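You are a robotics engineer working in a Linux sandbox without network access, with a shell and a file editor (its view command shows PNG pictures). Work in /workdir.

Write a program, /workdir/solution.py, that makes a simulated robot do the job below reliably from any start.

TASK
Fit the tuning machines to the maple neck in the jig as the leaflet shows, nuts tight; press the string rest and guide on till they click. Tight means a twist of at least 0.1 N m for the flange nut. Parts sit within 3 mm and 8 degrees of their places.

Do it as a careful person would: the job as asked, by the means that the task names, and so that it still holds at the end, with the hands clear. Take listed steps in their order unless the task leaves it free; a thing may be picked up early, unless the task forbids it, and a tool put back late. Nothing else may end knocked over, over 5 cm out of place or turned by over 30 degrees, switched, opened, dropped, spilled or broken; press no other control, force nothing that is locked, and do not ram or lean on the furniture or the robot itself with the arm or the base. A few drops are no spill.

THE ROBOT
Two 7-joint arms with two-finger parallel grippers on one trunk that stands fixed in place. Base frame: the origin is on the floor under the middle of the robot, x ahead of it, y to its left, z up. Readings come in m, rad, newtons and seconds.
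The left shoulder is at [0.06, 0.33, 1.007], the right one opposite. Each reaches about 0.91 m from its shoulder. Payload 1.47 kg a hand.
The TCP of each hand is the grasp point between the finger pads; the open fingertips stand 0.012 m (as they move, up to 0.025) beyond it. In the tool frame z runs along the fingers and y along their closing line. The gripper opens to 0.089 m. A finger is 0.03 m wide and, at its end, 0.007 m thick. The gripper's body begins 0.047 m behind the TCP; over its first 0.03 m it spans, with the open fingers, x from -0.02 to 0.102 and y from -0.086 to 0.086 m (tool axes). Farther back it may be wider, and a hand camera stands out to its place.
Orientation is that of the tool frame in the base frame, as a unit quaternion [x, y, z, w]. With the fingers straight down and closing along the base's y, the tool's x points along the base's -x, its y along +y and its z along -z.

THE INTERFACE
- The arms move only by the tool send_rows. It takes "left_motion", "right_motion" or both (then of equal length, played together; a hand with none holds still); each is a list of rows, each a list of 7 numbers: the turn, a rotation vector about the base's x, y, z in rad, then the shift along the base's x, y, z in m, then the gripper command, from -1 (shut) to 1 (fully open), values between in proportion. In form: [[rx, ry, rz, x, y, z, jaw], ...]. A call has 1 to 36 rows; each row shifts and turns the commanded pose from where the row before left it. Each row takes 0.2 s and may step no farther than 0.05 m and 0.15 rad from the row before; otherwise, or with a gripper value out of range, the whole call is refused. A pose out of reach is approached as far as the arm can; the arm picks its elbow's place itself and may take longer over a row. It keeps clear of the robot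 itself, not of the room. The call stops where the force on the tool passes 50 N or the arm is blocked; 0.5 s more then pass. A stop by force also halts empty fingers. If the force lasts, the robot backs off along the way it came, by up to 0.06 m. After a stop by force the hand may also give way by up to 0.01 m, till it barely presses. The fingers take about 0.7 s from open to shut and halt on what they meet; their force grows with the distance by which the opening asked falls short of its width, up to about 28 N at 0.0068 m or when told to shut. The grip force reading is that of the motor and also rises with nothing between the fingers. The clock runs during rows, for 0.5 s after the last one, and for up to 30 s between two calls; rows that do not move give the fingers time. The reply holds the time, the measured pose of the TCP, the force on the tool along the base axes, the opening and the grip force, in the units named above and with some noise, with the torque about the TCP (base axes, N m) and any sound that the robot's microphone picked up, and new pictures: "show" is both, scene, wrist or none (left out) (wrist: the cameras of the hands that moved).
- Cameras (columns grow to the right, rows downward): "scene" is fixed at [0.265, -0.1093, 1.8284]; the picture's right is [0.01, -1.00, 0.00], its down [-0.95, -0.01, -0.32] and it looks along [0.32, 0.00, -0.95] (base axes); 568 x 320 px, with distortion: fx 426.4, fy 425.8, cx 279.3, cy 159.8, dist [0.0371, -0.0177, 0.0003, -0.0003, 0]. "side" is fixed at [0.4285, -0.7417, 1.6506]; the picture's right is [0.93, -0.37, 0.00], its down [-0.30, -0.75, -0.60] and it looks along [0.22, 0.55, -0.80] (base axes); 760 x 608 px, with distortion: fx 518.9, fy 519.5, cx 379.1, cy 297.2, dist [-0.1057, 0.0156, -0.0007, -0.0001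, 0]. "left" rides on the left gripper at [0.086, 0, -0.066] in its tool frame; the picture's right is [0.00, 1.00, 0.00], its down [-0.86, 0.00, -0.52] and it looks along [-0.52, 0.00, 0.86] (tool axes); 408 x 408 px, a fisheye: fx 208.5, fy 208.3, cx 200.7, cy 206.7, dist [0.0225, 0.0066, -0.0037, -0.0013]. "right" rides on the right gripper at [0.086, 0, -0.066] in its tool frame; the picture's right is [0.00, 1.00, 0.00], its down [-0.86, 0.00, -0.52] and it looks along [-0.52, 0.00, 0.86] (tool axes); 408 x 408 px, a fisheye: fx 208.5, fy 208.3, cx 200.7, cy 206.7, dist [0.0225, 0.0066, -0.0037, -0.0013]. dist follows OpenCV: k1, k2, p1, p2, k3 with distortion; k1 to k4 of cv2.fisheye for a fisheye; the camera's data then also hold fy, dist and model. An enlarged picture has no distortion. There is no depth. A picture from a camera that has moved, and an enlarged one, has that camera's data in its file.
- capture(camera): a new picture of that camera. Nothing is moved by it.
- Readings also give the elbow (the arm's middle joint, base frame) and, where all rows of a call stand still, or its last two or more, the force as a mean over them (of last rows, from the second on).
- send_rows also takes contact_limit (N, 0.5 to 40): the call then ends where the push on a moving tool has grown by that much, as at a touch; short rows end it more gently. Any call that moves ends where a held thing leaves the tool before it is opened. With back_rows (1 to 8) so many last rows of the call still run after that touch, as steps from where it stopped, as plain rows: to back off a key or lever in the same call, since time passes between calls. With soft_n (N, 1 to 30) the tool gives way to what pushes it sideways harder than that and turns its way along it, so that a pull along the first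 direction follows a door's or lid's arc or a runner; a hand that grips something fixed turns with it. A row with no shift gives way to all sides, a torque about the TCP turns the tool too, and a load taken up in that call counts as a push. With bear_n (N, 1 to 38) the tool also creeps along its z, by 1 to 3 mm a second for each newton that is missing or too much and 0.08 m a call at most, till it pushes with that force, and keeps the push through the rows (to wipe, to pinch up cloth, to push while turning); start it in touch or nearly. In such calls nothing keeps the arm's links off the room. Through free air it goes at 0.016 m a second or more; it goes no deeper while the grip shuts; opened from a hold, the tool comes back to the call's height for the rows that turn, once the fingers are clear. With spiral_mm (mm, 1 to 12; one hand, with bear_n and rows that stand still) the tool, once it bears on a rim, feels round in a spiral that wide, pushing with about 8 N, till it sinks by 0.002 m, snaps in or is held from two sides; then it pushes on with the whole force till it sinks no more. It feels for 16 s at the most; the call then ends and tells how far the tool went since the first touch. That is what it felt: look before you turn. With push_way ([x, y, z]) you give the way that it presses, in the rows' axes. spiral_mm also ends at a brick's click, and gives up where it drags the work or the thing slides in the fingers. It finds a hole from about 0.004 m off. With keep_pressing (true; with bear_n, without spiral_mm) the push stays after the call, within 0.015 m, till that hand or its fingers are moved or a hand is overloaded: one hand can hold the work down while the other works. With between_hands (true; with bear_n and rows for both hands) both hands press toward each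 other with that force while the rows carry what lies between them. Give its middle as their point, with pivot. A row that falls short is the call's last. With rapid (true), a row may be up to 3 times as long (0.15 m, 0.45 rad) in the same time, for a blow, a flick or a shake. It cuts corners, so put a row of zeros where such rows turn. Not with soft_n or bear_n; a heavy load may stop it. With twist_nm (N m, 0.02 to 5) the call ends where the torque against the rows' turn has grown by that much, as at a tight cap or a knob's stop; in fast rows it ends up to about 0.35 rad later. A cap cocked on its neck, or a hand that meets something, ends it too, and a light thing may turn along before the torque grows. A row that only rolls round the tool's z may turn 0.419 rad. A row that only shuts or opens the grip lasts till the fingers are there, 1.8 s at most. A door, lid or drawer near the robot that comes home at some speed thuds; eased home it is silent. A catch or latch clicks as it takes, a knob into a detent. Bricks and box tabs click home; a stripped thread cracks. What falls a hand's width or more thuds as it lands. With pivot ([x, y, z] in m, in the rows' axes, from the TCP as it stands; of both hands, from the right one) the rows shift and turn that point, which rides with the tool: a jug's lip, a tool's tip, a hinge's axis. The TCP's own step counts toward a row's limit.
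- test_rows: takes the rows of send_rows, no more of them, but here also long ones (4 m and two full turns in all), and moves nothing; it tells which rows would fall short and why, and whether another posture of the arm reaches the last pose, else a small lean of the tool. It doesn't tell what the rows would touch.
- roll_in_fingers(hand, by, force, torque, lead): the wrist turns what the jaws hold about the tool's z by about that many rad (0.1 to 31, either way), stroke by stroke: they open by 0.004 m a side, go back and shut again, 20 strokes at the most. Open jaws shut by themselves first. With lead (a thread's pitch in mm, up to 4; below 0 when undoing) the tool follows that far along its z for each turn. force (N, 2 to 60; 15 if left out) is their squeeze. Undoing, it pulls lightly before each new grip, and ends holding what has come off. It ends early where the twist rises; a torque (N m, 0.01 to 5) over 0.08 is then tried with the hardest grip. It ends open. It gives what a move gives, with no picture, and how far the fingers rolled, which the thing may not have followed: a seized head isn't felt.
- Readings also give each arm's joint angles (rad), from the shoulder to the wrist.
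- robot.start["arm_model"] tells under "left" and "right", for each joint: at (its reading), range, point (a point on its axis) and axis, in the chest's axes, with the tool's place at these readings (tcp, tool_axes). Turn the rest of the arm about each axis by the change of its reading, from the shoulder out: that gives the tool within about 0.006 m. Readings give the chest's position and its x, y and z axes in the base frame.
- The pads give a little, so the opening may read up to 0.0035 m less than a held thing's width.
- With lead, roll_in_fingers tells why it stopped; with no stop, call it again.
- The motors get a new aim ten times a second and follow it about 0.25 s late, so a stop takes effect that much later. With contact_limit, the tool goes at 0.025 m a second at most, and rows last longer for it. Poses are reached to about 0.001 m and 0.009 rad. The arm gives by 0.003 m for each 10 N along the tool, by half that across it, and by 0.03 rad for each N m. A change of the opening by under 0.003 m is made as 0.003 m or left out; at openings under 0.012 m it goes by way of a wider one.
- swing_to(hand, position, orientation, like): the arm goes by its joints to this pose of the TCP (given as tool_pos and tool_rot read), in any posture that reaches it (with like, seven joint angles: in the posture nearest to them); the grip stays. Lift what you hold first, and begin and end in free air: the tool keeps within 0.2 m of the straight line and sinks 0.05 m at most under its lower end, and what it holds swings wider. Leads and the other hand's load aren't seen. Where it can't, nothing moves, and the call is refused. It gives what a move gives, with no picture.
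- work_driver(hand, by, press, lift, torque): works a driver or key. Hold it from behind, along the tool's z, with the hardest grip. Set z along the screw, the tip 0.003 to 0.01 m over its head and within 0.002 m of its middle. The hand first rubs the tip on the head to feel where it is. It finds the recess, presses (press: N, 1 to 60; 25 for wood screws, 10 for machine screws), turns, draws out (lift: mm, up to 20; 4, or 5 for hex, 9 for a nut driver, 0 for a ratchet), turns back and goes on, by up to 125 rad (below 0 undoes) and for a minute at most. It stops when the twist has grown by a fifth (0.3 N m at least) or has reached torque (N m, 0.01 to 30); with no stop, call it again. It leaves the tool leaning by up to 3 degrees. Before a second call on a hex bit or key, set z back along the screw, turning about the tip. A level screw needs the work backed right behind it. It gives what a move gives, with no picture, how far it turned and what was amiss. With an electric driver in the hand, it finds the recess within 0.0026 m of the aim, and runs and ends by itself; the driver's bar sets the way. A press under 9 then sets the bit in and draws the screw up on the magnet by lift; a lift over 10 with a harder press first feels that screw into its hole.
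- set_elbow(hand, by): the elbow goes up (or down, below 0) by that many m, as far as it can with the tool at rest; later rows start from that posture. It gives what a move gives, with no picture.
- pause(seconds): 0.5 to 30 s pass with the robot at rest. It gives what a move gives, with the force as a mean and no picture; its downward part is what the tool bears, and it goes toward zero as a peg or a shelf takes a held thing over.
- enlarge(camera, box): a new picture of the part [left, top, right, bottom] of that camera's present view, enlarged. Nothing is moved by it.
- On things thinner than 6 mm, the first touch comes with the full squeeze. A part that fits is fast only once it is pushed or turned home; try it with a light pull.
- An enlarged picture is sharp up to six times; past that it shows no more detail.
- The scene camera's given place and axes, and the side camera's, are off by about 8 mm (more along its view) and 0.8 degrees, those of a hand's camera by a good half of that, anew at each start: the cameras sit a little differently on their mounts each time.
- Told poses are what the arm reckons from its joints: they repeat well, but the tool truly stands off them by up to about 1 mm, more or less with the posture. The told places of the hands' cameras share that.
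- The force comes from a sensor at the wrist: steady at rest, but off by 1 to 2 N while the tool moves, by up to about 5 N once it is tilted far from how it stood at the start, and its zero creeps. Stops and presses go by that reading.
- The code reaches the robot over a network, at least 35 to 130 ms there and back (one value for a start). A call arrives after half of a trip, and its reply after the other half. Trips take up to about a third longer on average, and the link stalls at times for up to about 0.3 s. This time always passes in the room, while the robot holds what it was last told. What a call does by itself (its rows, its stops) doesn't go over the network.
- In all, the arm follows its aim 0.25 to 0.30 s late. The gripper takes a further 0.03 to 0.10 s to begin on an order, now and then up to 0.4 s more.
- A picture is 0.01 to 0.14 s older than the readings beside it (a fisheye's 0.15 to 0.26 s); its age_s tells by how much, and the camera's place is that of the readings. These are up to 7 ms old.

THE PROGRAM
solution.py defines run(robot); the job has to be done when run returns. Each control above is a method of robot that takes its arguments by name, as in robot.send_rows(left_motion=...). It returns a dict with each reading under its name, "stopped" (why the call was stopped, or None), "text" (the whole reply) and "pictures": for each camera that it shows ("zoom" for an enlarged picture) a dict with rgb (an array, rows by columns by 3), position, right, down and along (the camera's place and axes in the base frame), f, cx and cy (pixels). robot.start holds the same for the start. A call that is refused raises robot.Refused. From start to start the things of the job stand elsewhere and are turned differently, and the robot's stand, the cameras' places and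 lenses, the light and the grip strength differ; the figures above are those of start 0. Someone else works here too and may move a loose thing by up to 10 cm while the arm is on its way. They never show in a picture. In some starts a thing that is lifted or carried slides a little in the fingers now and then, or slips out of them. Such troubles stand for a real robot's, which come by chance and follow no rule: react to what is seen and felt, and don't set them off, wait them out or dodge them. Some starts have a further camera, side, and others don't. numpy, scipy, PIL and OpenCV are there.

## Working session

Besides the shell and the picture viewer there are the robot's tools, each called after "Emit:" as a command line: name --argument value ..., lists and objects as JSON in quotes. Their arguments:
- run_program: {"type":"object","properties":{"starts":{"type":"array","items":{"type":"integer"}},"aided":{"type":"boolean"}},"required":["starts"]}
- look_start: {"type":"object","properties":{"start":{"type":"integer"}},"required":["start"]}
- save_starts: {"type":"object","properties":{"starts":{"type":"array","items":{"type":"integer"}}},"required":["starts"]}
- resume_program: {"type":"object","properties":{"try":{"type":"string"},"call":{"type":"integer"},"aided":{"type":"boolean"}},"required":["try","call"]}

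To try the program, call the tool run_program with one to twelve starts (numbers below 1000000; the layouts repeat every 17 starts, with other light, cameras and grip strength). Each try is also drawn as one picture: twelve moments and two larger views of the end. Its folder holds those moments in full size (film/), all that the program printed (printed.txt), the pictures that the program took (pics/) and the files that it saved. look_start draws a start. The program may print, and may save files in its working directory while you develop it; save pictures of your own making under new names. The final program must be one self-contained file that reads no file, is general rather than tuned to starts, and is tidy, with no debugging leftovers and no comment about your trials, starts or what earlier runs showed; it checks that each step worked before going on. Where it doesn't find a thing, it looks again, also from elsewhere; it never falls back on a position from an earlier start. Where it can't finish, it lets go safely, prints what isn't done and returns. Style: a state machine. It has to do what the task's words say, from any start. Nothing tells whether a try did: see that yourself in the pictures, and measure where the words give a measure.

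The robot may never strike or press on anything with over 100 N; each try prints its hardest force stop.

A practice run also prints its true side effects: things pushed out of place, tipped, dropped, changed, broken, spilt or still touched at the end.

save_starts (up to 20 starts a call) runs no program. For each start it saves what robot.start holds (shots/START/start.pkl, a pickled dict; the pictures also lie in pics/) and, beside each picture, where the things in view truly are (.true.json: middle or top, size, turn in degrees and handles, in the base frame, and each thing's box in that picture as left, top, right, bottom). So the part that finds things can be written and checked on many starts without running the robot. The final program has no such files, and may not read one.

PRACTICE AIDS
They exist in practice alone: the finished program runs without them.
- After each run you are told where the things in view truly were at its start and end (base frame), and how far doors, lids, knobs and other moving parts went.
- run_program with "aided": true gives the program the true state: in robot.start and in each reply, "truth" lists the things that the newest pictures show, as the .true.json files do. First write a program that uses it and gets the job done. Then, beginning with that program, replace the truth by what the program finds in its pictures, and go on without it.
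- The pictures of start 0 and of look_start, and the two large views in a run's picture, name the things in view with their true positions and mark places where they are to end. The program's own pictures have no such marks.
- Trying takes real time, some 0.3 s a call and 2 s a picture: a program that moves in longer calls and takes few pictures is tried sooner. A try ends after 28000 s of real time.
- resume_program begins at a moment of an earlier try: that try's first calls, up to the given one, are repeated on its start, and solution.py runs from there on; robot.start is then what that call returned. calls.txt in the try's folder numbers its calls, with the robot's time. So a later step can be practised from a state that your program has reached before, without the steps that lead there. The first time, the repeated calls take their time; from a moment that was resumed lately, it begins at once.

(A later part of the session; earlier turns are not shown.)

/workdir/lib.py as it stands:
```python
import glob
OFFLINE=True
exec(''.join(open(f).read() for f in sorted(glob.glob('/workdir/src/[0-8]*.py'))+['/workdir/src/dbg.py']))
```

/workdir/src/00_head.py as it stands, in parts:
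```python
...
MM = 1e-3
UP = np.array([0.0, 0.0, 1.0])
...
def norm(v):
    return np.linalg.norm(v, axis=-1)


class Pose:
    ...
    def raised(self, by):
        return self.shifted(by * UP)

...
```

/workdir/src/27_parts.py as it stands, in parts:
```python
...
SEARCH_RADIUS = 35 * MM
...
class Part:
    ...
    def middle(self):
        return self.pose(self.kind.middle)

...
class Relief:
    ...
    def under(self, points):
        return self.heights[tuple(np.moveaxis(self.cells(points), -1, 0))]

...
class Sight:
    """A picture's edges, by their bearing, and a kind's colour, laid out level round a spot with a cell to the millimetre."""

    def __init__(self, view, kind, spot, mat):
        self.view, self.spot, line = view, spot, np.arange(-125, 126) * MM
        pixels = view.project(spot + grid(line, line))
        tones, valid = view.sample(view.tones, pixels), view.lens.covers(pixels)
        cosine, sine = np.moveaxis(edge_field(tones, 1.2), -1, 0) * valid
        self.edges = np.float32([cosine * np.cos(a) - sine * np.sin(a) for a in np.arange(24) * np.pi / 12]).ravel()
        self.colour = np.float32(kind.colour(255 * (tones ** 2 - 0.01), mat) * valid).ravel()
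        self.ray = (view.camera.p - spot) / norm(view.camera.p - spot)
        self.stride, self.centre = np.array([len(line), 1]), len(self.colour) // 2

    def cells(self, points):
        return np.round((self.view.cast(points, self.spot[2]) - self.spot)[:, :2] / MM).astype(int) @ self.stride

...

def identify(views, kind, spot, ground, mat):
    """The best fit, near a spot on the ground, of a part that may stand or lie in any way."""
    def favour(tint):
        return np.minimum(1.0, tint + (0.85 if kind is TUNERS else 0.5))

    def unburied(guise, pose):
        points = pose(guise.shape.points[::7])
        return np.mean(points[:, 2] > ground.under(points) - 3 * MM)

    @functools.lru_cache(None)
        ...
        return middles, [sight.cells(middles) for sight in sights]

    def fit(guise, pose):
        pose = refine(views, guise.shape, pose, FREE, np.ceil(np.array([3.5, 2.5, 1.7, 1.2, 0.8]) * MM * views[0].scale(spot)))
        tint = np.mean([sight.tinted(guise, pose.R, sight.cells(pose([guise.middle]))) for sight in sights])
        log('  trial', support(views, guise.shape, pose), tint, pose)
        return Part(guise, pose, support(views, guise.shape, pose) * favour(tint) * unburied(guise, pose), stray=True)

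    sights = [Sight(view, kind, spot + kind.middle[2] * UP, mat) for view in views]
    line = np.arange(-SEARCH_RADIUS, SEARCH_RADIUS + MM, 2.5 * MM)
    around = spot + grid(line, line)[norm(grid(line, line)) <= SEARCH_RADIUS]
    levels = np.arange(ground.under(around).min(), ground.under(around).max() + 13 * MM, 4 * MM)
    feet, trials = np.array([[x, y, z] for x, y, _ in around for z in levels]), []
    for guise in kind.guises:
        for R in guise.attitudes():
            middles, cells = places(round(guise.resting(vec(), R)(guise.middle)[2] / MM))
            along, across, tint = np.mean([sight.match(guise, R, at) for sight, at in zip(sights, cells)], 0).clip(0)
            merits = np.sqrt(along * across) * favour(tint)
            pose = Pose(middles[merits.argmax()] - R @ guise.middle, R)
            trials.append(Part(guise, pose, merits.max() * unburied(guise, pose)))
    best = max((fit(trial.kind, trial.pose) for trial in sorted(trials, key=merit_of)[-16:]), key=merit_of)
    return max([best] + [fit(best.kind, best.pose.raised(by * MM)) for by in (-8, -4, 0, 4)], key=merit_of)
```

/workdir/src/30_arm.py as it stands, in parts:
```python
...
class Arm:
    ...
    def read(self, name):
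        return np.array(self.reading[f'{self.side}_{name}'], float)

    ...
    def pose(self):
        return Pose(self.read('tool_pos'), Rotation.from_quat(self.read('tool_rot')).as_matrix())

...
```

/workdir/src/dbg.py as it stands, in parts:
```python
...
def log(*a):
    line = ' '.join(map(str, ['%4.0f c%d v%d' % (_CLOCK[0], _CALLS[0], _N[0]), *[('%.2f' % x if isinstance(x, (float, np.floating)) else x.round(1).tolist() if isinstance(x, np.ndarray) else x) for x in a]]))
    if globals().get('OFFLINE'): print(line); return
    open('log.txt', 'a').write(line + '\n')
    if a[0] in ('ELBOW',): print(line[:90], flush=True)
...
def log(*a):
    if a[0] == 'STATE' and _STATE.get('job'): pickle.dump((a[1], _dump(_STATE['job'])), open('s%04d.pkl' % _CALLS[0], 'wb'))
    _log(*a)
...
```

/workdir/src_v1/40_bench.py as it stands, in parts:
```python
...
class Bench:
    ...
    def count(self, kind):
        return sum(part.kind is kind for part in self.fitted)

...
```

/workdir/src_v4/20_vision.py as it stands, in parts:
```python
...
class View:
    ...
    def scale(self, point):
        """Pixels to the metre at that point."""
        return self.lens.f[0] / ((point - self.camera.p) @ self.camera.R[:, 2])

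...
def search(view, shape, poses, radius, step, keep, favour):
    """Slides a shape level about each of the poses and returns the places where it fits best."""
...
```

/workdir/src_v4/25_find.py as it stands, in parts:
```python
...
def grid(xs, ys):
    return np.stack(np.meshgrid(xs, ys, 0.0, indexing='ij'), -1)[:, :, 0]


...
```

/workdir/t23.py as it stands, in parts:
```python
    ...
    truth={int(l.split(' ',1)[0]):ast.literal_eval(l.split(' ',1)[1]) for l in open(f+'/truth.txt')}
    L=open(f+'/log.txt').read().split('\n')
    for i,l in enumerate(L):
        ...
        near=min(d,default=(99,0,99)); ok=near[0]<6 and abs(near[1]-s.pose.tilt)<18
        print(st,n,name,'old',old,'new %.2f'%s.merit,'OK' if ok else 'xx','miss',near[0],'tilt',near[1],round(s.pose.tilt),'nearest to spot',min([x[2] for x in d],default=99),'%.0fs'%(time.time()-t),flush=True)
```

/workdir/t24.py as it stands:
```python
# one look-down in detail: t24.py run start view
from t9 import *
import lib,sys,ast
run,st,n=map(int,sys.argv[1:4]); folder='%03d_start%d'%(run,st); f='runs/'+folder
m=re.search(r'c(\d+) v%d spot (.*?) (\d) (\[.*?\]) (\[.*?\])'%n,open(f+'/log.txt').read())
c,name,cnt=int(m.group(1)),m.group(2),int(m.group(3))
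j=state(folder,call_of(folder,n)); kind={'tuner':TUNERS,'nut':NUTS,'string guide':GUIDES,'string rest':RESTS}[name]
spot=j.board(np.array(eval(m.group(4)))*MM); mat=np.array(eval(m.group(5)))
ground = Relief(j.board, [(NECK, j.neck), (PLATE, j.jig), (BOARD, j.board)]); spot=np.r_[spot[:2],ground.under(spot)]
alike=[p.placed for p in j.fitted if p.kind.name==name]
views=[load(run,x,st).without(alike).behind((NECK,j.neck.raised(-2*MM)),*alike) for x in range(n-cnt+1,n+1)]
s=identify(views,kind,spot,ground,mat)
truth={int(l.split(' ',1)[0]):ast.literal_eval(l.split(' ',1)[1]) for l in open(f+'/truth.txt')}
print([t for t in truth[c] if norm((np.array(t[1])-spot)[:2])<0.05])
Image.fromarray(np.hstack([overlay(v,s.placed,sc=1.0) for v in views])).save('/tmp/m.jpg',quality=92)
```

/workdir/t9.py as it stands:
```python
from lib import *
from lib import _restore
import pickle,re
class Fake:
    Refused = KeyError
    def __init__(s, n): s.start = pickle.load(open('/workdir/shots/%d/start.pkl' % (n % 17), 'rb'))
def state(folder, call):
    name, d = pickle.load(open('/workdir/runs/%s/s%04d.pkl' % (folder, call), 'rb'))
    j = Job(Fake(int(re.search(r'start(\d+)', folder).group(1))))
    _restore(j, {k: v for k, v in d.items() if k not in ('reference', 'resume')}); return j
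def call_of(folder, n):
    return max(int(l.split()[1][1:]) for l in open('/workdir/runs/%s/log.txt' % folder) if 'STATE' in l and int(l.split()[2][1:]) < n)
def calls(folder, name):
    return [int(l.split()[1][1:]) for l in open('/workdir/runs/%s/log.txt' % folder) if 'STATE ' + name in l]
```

```bash
cd /workdir; cat > ld.py <<'E'
# look-downs of a run against the truth
import sys,glob,re,ast,numpy as np,collections
res=collections.defaultdict(list)
for f in sorted(glob.glob('/workdir/runs/%s_start*'%sys.argv[1])):
    truth={int(l.split(' ',1)[0]):ast.literal_eval(l.split(' ',1)[1]) for l in open(f+'/truth.txt')}
    board=next((t[1] for r in truth.values() for t in r if t[0]=='neck k'),None)
    if not board: continue
    b=lambda c:np.array([(c[0]-board[0])*1e3,(c[1]-board[1])*1e3,(c[2]-.759)*1e3])
    for l in open(f+'/log.txt'):
        m=re.search(r'spot .*? \d (\[.*?\])',l)
        if m: spot=np.array(eval(m.group(1)))
        m=re.search(r'c(\d+) v(\d+) look down (.*?) (\S+) <(\[.*?\]) yaw \S+ tilt (\S+)>',l)
        if not m: continue
        key={'tuner':'tun','nut':'fla','string guide':'string','string rest':'bon'}[m.group(3)]
        T=[(b(t[1]),t[3]) for t in truth.get(int(m.group(1)),[]) if t[0].startswith(key)]
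        T=[t for t in T if np.linalg.norm((t[0]-spot)[:2])<32 and not(key=='fla' and t[0][2]>49 and t[1]<5)]
        p=np.array(eval(m.group(5))); st=f.split('start')[1]
        if not T: res[m.group(3),'none'].append((float(m.group(4)),st,m.group(2))); continue
        t=min(T,key=lambda t:np.linalg.norm(t[0]-p)); ok=np.linalg.norm(t[0]-p)<(9 if key!='tun' else 30) and abs(t[1]-float(m.group(6)))<20
        res[m.group(3),'%s tilt %d'%('ok' if ok else 'MISS',round(t[1]/45)*45)].append((float(m.group(4)),st,m.group(2)))
for k,v in sorted(res.items()):
    v.sort(); print(k,len(v),'min',v[0],'med',v[len(v)//2][0],'max',v[-1], sorted({x[1] for x in v}) if k[1]!='none' else '')
E
python3 ld.py 041; export OMP_NUM_THREADS=1;  python3 t24.py 41 118 149 | cut -c14-
```

```text
('nut', 'MISS tilt 0') 5 min (0.14, '122', '223') med 0.23 max (0.43, '123', '128') ['122', '123', '130']
('nut', 'MISS tilt 180') 1 min (0.08, '119', '320') med 0.08 max (0.08, '119', '320') ['119']
('nut', 'MISS tilt 45') 1 min (0.41, '119', '261') med 0.41 max (0.41, '119', '261') ['119']
('nut', 'MISS tilt 90') 78 min (0.23, '123', '211') med 0.28 max (0.77, '119', '188') ['118', '119', '121', '123', '125', '132']
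('nut', 'none') 278 min (0.01, '132', '177') med 0.16 max (0.52, '119', '239') 
('nut', 'ok tilt 0') 45 min (0.48, '130', '236') med 0.62 max (0.75, '130', '371') ['118', '122', '125', '128', '130', '132', '134']
('nut', 'ok tilt 135') 2 min (0.64, '125', '133') med 0.7 max (0.7, '125', '136') ['125']
('nut', 'ok tilt 180') 52 min (0.5, '132', '132') med 0.57 max (0.69, '132', '150') ['118', '119', '121', '123', '132', '134']
('nut', 'ok tilt 45') 3 min (0.62, '119', '274') med 0.68 max (0.7, '119', '297') ['119']
('nut', 'ok tilt 90') 9 min (0.27, '123', '365') med 0.31 max (0.64, '119', '325') ['119', '123']
('string guide', 'none') 16 min (0.13, '128', '270') med 0.22 max (0.44, '128', '232') 
('string rest', 'MISS tilt 90') 1 min (0.78, '128', '196') med 0.78 max (0.78, '128', '196') ['128']
('tuner', 'ok tilt 0') 2 min (0.57, '122', '91') med 0.58 max (0.58, '121', '89') ['121', '122']
trial 0.26 0.58 <[563.6, 205.0, 765.4] yaw 22.5 tilt 166.2>
trial 0.24 0.67 <[563.8, 205.4, 761.2] yaw 98.5 tilt 8.7>
trial 0.23 0.58 <[564.3, 205.2, 765.8] yaw 29.5 tilt 166.0>
trial 0.19 0.53 <[565.2, 205.7, 766.8] yaw 11.9 tilt 167.5>
trial 0.25 0.56 <[562.2, 205.4, 765.4] yaw 148.5 tilt 163.6>
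trial 0.22 0.78 <[562.2, 204.9, 760.7] yaw 36.3 tilt 11.8>
trial 0.25 0.58 <[561.8, 205.2, 765.3] yaw 143.1 tilt 168.6>
trial 0.22 0.56 <[563.6, 205.5, 767.5] yaw 42.0 tilt 125.4>
trial 0.27 0.78 <[562.7, 203.5, 763.0] yaw 149.1 tilt 30.5>
trial 0.26 0.56 <[566.1, 205.9, 769.5] yaw 105.9 tilt 171.3>
trial 0.22 0.58 <[563.7, 205.6, 766.8] yaw 51.7 tilt 126.3>
trial 0.25 0.61 <[563.5, 205.5, 765.4] yaw 70.2 tilt 125.8>
trial 0.26 0.58 <[563.3, 205.1, 765.8] yaw 147.9 tilt 167.0>
trial 0.27 0.69 <[565.8, 205.6, 768.6] yaw 79.2 tilt 152.1>
trial 0.25 0.56 <[563.1, 205.1, 765.7] yaw 152.0 tilt 164.2>
trial 0.25 0.56 <[563.2, 205.1, 765.9] yaw 153.1 tilt 165.2>
trial 0.24 0.67 <[563.1, 204.5, 760.0] yaw 146.3 tilt 25.5>
trial 0.27 0.69 <[562.4, 204.0, 761.7] yaw 149.9 tilt 25.5>
trial 0.27 0.78 <[562.6, 203.5, 763.0] yaw 149.3 tilt 30.5>
trial 0.26 0.75 <[561.0, 203.7, 763.9] yaw 158.2 tilt 35.8>
0.563, 0.205, 0.767], 96.0, 102), ('string', [0.551, 0.168, 0.765], 154.0, 0)]
```

View /tmp/m.jpg

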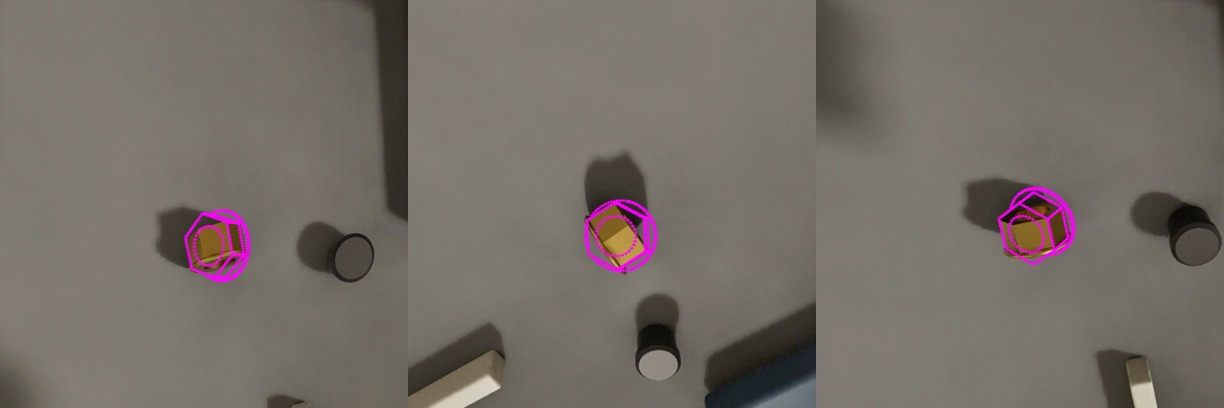

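```bash
cd /workdir; python3 - <<'E'
def sub(f,a,b,n=1):
    s=open(f).read(); assert s.count(a)==n,(f,a,s.count(a)); open(f,'w').write(s.replace(a,b))
P='src/27_parts.py'
sub(P,'''laid out level round a spot with a cell to the millimetre."""

    def __init__(self, view, kind, spot, mat):
        self.view, self.spot, line = view, spot, np.arange(-125, 126) * MM''','''laid out level round a spot in cells of that size."""

    def __init__(self, view, kind, spot, mat, cell):
        self.view, self.spot, self.cell, line = view, spot, cell, np.arange(-125, 126) * cell''')
sub(P,"[:, :2] / MM).astype(int) @ self.stride","[:, :2] / self.cell).astype(int) @ self.stride")
sub(P,'''def identify(views, kind, spot, ground, mat):
    """The best fit, near a spot on the ground, of a part that may stand or lie in any way."""''','''def identify(views, kind, spot, ground, mat, radius=SEARCH_RADIUS, cell=MM):
    """The best fit, within that radius of a spot on the ground, of a part that may stand or lie in any way."""''')
sub(P,"np.array([3.5, 2.5, 1.7, 1.2, 0.8]) * MM * views[0].scale(spot))","np.maximum(np.array([3.5, 2.5, 1.7, 1.2, 0.8]) * cell, 0.8 * MM) * views[0].scale(spot))")
sub(P,'''spot + kind.middle[2] * UP, mat) for view in views]
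    line = np.arange(-SEARCH_RADIUS, SEARCH_RADIUS + MM, 2.5 * MM)
    around = spot + grid(line, line)[norm(grid(line, line)) <= SEARCH_RADIUS]
    levels = np.arange(ground.under(around).min(), ground.under(around).max() + 13 * MM, 4 * MM)''','''spot + kind.middle[2] * UP, mat, cell) for view in views]
    line = np.arange(-radius, radius + cell, 2.5 * cell)
    around = spot + grid(line, line)[norm(grid(line, line)) <= radius]
    levels = np.arange(ground.under(around).min(), ground.under(around).max() + 13 * MM, 4 * cell)''')
sub(P,'''    return max([best] + [fit(best.kind, best.pose.raised(by * MM)) for by in (-8, -4, 0, 4)], key=merit_of)
''','''    fits = [best] + [fit(best.kind, best.pose.raised(by * cell)) for by in (-8, -4, 0, 4)]
    if kind.radius < 15 * MM and radius > 6 * MM:
        fits.append(identify(views, kind, np.r_[best.middle[:2], ground.under(best.middle)], ground, mat, 6 * MM, 0.4 * MM))
    return max(fits, key=merit_of)
''')
s=open('t23.py').read()
s=s.replace("        k+=1\n","        if os.environ.get('NEAR'):\n            jb=[t for t in truth.get(int(m.group(1)),[]) if t[0][:3] in('fla','str','bon') and not 0.8085<t[1][2]<0.812]\n            b0=next(t[1] for r in truth.values() for t in r if t[0]=='neck k'); sp=np.array(eval(m.group(5)))[:2]*MM+b0[:2]\n            nr=[t for t in jb if norm(np.array(t[1][:2])-sp)<0.033]\n            key=(st,tuple(nr[0][1])) if nr else (st,0); CNT[key]=CNT.get(key,0)+1\n            if CNT[key]>2: continue\n        k+=1\n").replace("k=0\n","k=0; CNT={}\n",1).replace("    L=open(f+'/log.txt')","    if not any(t[0]=='neck k' for r in truth.values() for t in r): continue\n    L=open(f+'/log.txt')")
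open('t23.py','w').write(s)
E
export OMP_NUM_THREADS=1 OPENBLAS_NUM_THREADS=1 NEAR=1; (timeout 560 python3 t23.py 41 0/2 > /tmp/a & timeout 560 python3 t23.py 41 1/2 > /tmp/b; wait); cat /tmp/a /tmp/b | sort -k1,1n -k2,2n | sed 's/nearest to spot/ns/' | awk '$0 !~ /ns [4-9][0-9] |ns [0-9][0-9][0-9]/ || $7>0.3'
```

```text
118 94 nut old 0.58 new 0.59 OK miss 0 tilt 180 177 ns 5 3s
118 97 nut old 0.58 new 0.58 OK miss 0 tilt 180 179 ns 0 3s
118 102 nut old 0.20 new 0.33 xx miss 224 tilt 180 165 ns 220 2s
118 149 nut old 0.28 new 0.65 OK miss 1 tilt 102 103 ns 3 3s
118 172 nut old 0.74 new 0.74 OK miss 1 tilt 0 0 ns 3 3s
118 184 nut old 0.75 new 0.75 OK miss 1 tilt 0 0 ns 5 3s
118 199 nut old 0.27 new 0.66 OK miss 1 tilt 102 102 ns 6 3s
118 205 nut old 0.57 new 0.57 OK miss 0 tilt 180 176 ns 6 3s
118 208 nut old 0.54 new 0.55 OK miss 1 tilt 180 177 ns 0 3s
118 245 nut old 0.30 new 0.71 OK miss 0 tilt 102 101 ns 2 3s
118 261 nut old 0.25 new 0.65 OK miss 0 tilt 102 102 ns 2 3s
119 158 nut old 0.27 new 0.62 OK miss 2 tilt 104 103 ns 1 3s
119 177 nut old 0.31 new 0.53 OK miss 0 tilt 50 54 ns 7 3s
119 188 nut old 0.77 new 0.77 OK miss 1 tilt 0 0 ns 4 2s
119 197 nut old 0.64 new 0.64 OK miss 2 tilt 102 101 ns 3 2s
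119 199 nut old 0.59 new 0.60 OK miss 2 tilt 102 102 ns 1 2s
119 230 nut old 0.33 new 0.63 OK miss 1 tilt 102 100 ns 11 2s
119 279 nut old 0.41 new 0.40 xx miss 11 tilt 0 153 ns 5 2s
119 288 nut old 0.46 new 0.64 OK miss 1 tilt 102 99 ns 6 2s
119 307 nut old 0.63 new 0.63 OK miss 1 tilt 180 178 ns 13 3s
119 310 nut old 0.56 new 0.58 OK miss 1 tilt 180 171 ns 1 3s
119 320 nut old 0.08 new 0.63 OK miss 2 tilt 175 175 ns 17 2s
119 331 nut old 0.54 new 0.62 OK miss 2 tilt 175 173 ns 2 3s
119 363 nut old 0.56 new 0.61 OK miss 2 tilt 180 178 ns 10 3s
119 366 nut old 0.60 new 0.65 OK miss 2 tilt 180 178 ns 1 2s
121 89 tuner old 0.58 new 0.58 OK miss 1 tilt 0 0 ns 14 12s
121 146 nut old 0.65 new 0.65 OK miss 0 tilt 180 177 ns 1 3s
121 149 nut old 0.63 new 0.64 OK miss 0 tilt 180 178 ns 0 3s
121 175 nut old 0.30 new 0.64 OK miss 1 tilt 104 105 ns 2 3s
121 197 nut old 0.28 new 0.59 OK miss 0 tilt 104 103 ns 2 3s
121 261 nut old 0.29 new 0.64 OK miss 1 tilt 104 104 ns 3 3s
121 269 nut old 0.31 new 0.64 OK miss 1 tilt 104 105 ns 2 3s
122 91 tuner old 0.57 new 0.58 OK miss 1 tilt 0 0 ns 13 13s
122 126 nut old 0.54 new 0.54 OK miss 0 tilt 0 0 ns 5 2s
122 129 nut old 0.52 new 0.52 OK miss 0 tilt 0 0 ns 0 3s
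122 188 nut old 0.17 new 0.64 OK miss 1 tilt 0 1 ns 25 3s
122 214 nut old 0.59 new 0.59 OK miss 0 tilt 0 1 ns 5 5s
122 223 nut old 0.14 new 0.57 OK miss 1 tilt 0 1 ns 25 3s
122 255 nut old 0.52 new 0.61 OK miss 1 tilt 0 1 ns 6 4s
122 258 nut old 0.55 new 0.62 OK miss 0 tilt 0 1 ns 1 3s
122 281 nut old 0.54 new 0.61 OK miss 1 tilt 0 1 ns 4 4s
122 284 nut old 0.52 new 0.60 OK miss 1 tilt 0 1 ns 0 4s
122 307 nut old 0.56 new 0.63 OK miss 1 tilt 0 1 ns 2 4s
122 310 nut old 0.53 new 0.53 OK miss 0 tilt 0 1 ns 0 4s
123 98 nut old 0.65 new 0.65 OK miss 0 tilt 180 179 ns 1 3s
123 101 nut old 0.56 new 0.57 OK miss 1 tilt 180 177 ns 0 3s
123 122 nut old 0.27 new 0.29 xx miss 1 tilt 102 28 ns 4 3s
123 128 nut old 0.43 new 0.48 OK miss 1 tilt 0 1 ns 5 3s
123 145 nut old 0.58 new 0.59 OK miss 0 tilt 180 176 ns 2 3s
123 148 nut old 0.66 new 0.66 OK miss 0 tilt 180 178 ns 0 3s
123 158 nut old 0.28 new 0.28 xx miss 0 tilt 104 31 ns 3 3s
123 161 nut old 0.27 new 0.49 OK miss 1 tilt 102 101 ns 7 3s
123 179 nut old 0.25 new 0.26 xx miss 2 tilt 104 17 ns 6 4s
125 97 nut old 0.65 new 0.64 OK miss 0 tilt 0 0 ns 4 4s
125 100 nut old 0.63 new 0.63 OK miss 0 tilt 0 1 ns 0 4s
125 133 nut old 0.64 new 0.63 OK miss 1 tilt 135 134 ns 6 4s
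125 136 nut old 0.70 new 0.70 OK miss 2 tilt 135 134 ns 1 4s
125 157 nut old 0.33 new 0.61 OK miss 1 tilt 104 104 ns 6 3s
125 183 nut old 0.31 new 0.60 OK miss 1 tilt 104 104 ns 3 5s
125 224 nut old 0.66 new 0.66 OK miss 0 tilt 0 0 ns 2 3s
128 98 nut old 0.59 new 0.59 OK miss 1 tilt 0 1 ns 6 5s
128 101 nut old 0.61 new 0.61 OK miss 1 tilt 0 1 ns 1 3s
128 126 nut old 0.64 new 0.65 OK miss 1 tilt 0 0 ns 5 5s
128 129 nut old 0.49 new 0.49 OK miss 0 tilt 0 3 ns 1 3s
128 172 nut old 0.65 new 0.65 OK miss 1 tilt 0 1 ns 2 5s
128 175 nut old 0.67 new 0.67 OK miss 1 tilt 0 0 ns 1 4s
128 196 string rest old 0.78 new 0.79 xx miss 1 tilt 90 4 ns 5 3s
128 206 string guide old 0.20 new 0.22 xx miss 270 tilt 0 87 ns 280 2s
128 219 string guide old 0.16 new 0.17 xx miss 298 tilt 180 157 ns 271 3s
128 231 string guide old 0.28 new 0.29 xx miss 107 tilt 180 67 ns 102 2s
128 261 string guide old 0.30 new 0.31 xx miss 104 tilt 180 31 ns 103 2s
130 100 nut old 0.54 new 0.56 OK miss 0 tilt 0 1 ns 2 6s
130 103 nut old 0.69 new 0.68 OK miss 0 tilt 0 1 ns 0 6s
130 155 nut old 0.69 new 0.70 OK miss 0 tilt 0 0 ns 3 4s
130 181 nut old 0.69 new 0.69 OK miss 0 tilt 0 0 ns 3 3s
130 210 nut old 0.40 new 0.62 OK miss 0 tilt 0 0 ns 23 4s
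130 221 nut old 0.23 new 0.52 OK miss 0 tilt 0 0 ns 28 6s
130 272 nut old 0.73 new 0.74 OK miss 1 tilt 0 1 ns 4 3s
130 294 nut old 0.72 new 0.72 OK miss 1 tilt 0 0 ns 8 5s
132 99 nut old 0.64 new 0.63 OK miss 2 tilt 0 1 ns 1 3s
132 102 nut old 0.66 new 0.66 OK miss 2 tilt 0 1 ns 1 3s
132 129 nut old 0.64 new 0.68 OK miss 1 tilt 180 176 ns 5 3s
132 132 nut old 0.50 new 0.51 OK miss 2 tilt 180 170 ns 1 3s
132 147 nut old 0.62 new 0.62 OK miss 2 tilt 180 175 ns 2 3s
132 150 nut old 0.69 new 0.69 OK miss 2 tilt 180 179 ns 2 3s
132 158 nut old 0.56 new 0.56 OK miss 1 tilt 180 175 ns 1 4s
132 161 nut old 0.60 new 0.62 OK miss 1 tilt 180 175 ns 1 3s
132 171 nut old 0.28 new 0.65 OK miss 1 tilt 102 102 ns 0 3s
134 117 nut old 0.59 new 0.59 OK miss 1 tilt 180 175 ns 1 4s
134 120 nut old 0.54 new 0.55 OK miss 1 tilt 180 174 ns 1 4s
134 129 nut old 0.17 new 0.36 xx miss 220 tilt 180 92 ns 244 2s
134 152 nut old 0.69 new 0.69 OK miss 1 tilt 0 0 ns 3 3s
```

```bash
cd /workdir; wc -l src/*; cat mk.sh; cat src/00_head.py src/10_shapes.py
```

```text
    95 src/00_head.py
   108 src/10_shapes.py
   216 src/20_vision.py
    49 src/25_find.py
   339 src/27_parts.py
   223 src/30_arm.py
   454 src/40_bench.py
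    89 src/45_spanner.py
   574 src/50_job.py
   102 src/dbg.py
  2249 total
#!/bin/bash
# mk.sh exp.py : development build
cat src/[0-8]*.py src/dbg.py "$@" > solution.py; python3 -c "import ast;ast.parse(open('solution.py').read())"; date
"""Fits six tuning machines, their nuts, the string guide and the string rest to a guitar neck."""
import contextlib
import copy
import functools
import itertools

import cv2
import numpy as np
from scipy.optimize import least_squares
from scipy.spatial import ConvexHull, KDTree
from scipy.spatial.transform import Rotation

MM = 1e-3
UP = np.array([0.0, 0.0, 1.0])


class Trouble(Exception):
    """A step cannot be finished."""


# ---------------------------------------------------------------- geometry

def vec(x=0.0, y=0.0, z=0.0):
    """A vector given in millimetres."""
    return np.array([x, y, z], float) * MM


def turn(axis, degrees):
    return Rotation.from_euler(axis, degrees, degrees=True).as_matrix()


def rotvec(matrix):
    return Rotation.from_matrix(matrix).as_rotvec()


def angle_between(a, b):
    """The turn from one set of axes to another, in degrees."""
    return np.degrees(norm(rotvec(b @ a.T)))


def wrap(degrees, period=360.0):
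    return (degrees + period / 2) % period - period / 2


def heading(v):
    return np.degrees(np.arctan2(v[1], v[0]))


def norm(v):
    return np.linalg.norm(v, axis=-1)


class Pose:
    """A rigid placement; a @ b chains two, a(points) maps points."""

    def __init__(self, p=(0.0, 0.0, 0.0), R=np.eye(3)):
        self.p, self.R = np.array(p, float), np.array(R, float)

    def __call__(self, points):
        return np.asarray(points) @ self.R.T + self.p

    def __matmul__(self, other):
        return Pose(self(other.p), self.R @ other.R)

    def inverse(self):
        return Pose(-self.p @ self.R, self.R.T)

    def shifted(self, by):
        return Pose(self.p + by, self.R)

    def raised(self, by):
        return self.shifted(by * UP)

    def twisted(self, twist):
        """Shifted by twist[:3] and turned about its own origin by twist[3:], in outer axes."""
        return Pose(self.p + twist[:3], Rotation.from_rotvec(twist[3:]).as_matrix() @ self.R)

    @property
    def yaw(self):
        return heading(self.R[:, 1]) - 90.0

    @property
    def tilt(self):
        return np.degrees(np.arccos(np.clip(self.R[2, 2], -1.0, 1.0)))


def upright(p, yaw=0.0):
    return Pose(p, turn('z', yaw))


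def pointing(yaw, pitch=0.0):
    """Tool axes with the fingers down; a pitch above 0 leans the tool so that its camera rises."""
    return turn('z', yaw) @ turn('y', 180.0 + pitch)


# ---------------------------------------------------------------- shapes (millimetres)

def box(x0, x1, y0, y1, z0, z1):
    return np.array(list(itertools.product((x0, x1), (y0, y1), (z0, z1))), float)


def lathe(profile, sides=24, phase=0.0):
    """The corners of a body of revolution about z, from (radius, height) pairs."""
    a = np.radians(phase) + np.arange(sides) * 2 * np.pi / sides
    return np.concatenate([np.c_[r * np.cos(a), r * np.sin(a), np.full(sides, z)] for r, z in profile])


def blocked(planes, points, rays, margin):
    """Which of the segments from points along rays pass through a convex solid."""
    gap = points @ planes[:, :3].T + planes[:, 3] + margin
    rate = rays @ planes[:, :3].T
    rate[np.abs(rate) < 1e-12] = 1e-12
    t = -gap / rate
    return np.where(rate > 0, t, 1.0).min(1) > np.where(rate < 0, t, 0.0).max(1).clip(0.0)


def hull_planes(corners):
    return np.unique(ConvexHull(corners).equations.round(7), axis=0)


class Shape:
    """Convex solids and flat rims, kept as points along their edges."""

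    def __init__(self, solids, rims=(), step=1.0, outline=False):
        self.outline = outline
        self.solids = [corners * MM for corners in solids]
        self.planes = [hull_planes(corners) for corners in self.solids]
        edges = []
        for index, corners in enumerate(self.solids):
            hull = ConvexHull(corners)
            normals = hull.equations[:, :3]
            for face, side in itertools.product(range(len(normals)), range(3)):
                other = hull.neighbors[face, side]
                bend = normals[face] @ normals[other]
                if other > face and bend < 0.9999:
                    a, b = corners[np.delete(hull.simplices[face], side)]
                    edges.append((a, b, normals[face], normals[other], index, bend < 0.88 and not outline))
        for rim in rims:
            edges += [(a * MM, b * MM, UP, UP, -1, True) for a, b in zip(rim[:-1], rim[1:])]
        rows = []
        for a, b, *rest in edges:
            count = max(1, round(norm(b - a) / (step * MM)))
            rows += [(a + (b - a) * (i + 0.5) / count, (b - a) / norm(b - a), *rest) for i in range(count)]
        self.points, self.tangents, self.left, self.right, self.solid, self.crease = map(np.array, zip(*rows))

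    def only(self, keep):
        """The same solids with just those edge points for which keep holds."""
        chosen = keep(self.points / MM)
        for name in ('points', 'tangents', 'left', 'right', 'solid', 'crease'):
            setattr(self, name, getattr(self, name)[chosen])
        return self

    def seen_from(self, eye):
        """Indices of the edge points that show from eye, which is given in the shape's frame."""
        rays = eye - self.points
        a, b = (rays * self.left).sum(1) > 0, (rays * self.right).sum(1) > 0
        shown = np.flatnonzero((a != b) | (self.crease & a & b))
        for index, planes in enumerate(self.planes):
            back = rays[shown] * (0.3 if self.outline else 0.0)
            hidden = blocked(planes, self.points[shown] - back, rays[shown] + back, -2e-5 if self.outline else 2e-5)
            shown = shown[~hidden | (self.solid[shown] == index)]
        return shown


def circle(radius, x=0.0, y=0.0, z=0.0):
    ring = lathe([(radius, z)], 32) + [x, y, 0.0]
    return np.r_[ring, ring[:1]]


def rectangle(x, y):
    return np.array([[x, y, 0], [-x, y, 0], [-x, -y, 0], [x, -y, 0], [x, y, 0]], float)


# The jig's frame lies on its plate amid the nests, the neck's on the headstock amid the holes;
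# y runs toward the headstock's end. A part's frame lies in the middle of its foot.
POSTS = np.array([[x, y, 0.0] for y in (-40.0, 0.0, 40.0) for x in (24.0, -24.0)])
HOLE_RADIUS = 5.17
NEST_WALLS = [box(-14.5, -11.5, -14.5, 14.5, 0, 5.8), box(-11.5, 14.5, 11.5, 14.5, 0, 5.8),
              box(-11.5, 14.5, -14.5, -11.5, 0, 5.8), box(11.5, 14.5, 5.1, 11.5, 0, 5.8),
              box(11.5, 14.5, -11.5, -5.1, 0, 5.8)]
NESTS = Shape([(wall + [26.0, y, 0.0]) * [np.sign(x), 1, 1] for x, y, _ in POSTS for wall in NEST_WALLS],
              step=2.5, outline=True)
HOLES = Shape([], [circle(HOLE_RADIUS, x, y) for x, y, _ in POSTS])
TUNER = Shape([box(-10.6, 10.6, -8.7, 12.5, 0.2, 11.6),
               lathe([(4.35, 11.6), (4.35, 32.4), (3.3, 33.5)]),
               lathe([(3.1, 33.5), (3.1, 43.6), (2.05, 44.7)]),
               lathe([(1.75, 12.5), (1.75, 24.1)], 16)[:, [0, 2, 1]] + [0, 0, 6.6],
               np.array([[s * x, y, z] for s in (-1, 1) for z in (5.0, 9.2)
                         for x, y in ((4.7, 24.1), (9.55, 31.85), (6.9, 38.8))])])
NUT = Shape([lathe([(8.9, 0), (8.9, 1.0)]), lathe([(8.1, 1.0), (8.1, 8.1)], 6, 30)], [circle(4.85, z=8.1)], step=0.7)
GUIDE = Shape([lathe([(5.5, 0), (5.5, 9.0)]), lathe([(6.2, 9.0), (6.2, 10.5), (5.2, 11.4)])], step=0.7, outline=True)
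REST = Shape([box(-20.9, 20.9, -2.8, 2.8, 0, 11.6)], outline=True)
FLAT_REST = Shape([box(-20.9, 20.9, -5.8, 5.8, 0, 5.6)], outline=True)
POST = Shape([lathe([(4.35, 0), (4.35, 6.4), (3.3, 7.5)]), lathe([(3.1, 7.5), (3.1, 17.6), (2.05, 18.7)])], step=0.5)
PIN = Shape([lathe([(2.0, 0), (2.0, 6.0), (1.3, 6.8)])], step=0.4, outline=True)
SLOT = Shape([box(-21.2, 21.2, 3.7, 9.0, 0, 3.0), box(-21.3, 21.3, -60, -3.7, 0, 5.0)],
             outline=True).only(lambda points: points[:, 1] > -25)
BOARD = Shape([box(-135, 135, -460, 460, -9, 0)], [rectangle(135 - d, 460 - d) for d in (5, 10, 15)], step=3.0)
PLATE = Shape([box(-67.5, 67.5, -545, 85, -15, 0)], step=3.0)
PLATE_END = Shape([box(-67.5, 67.5, -45, 100, -15, 0)], step=2.0).only(lambda points: points[:, 1] < 70)
NECK = Shape([box(-24, 24, -520, -88.8, 0, 11), box(-37, 37, -100, 80, -14, 0)], step=3.0)
```

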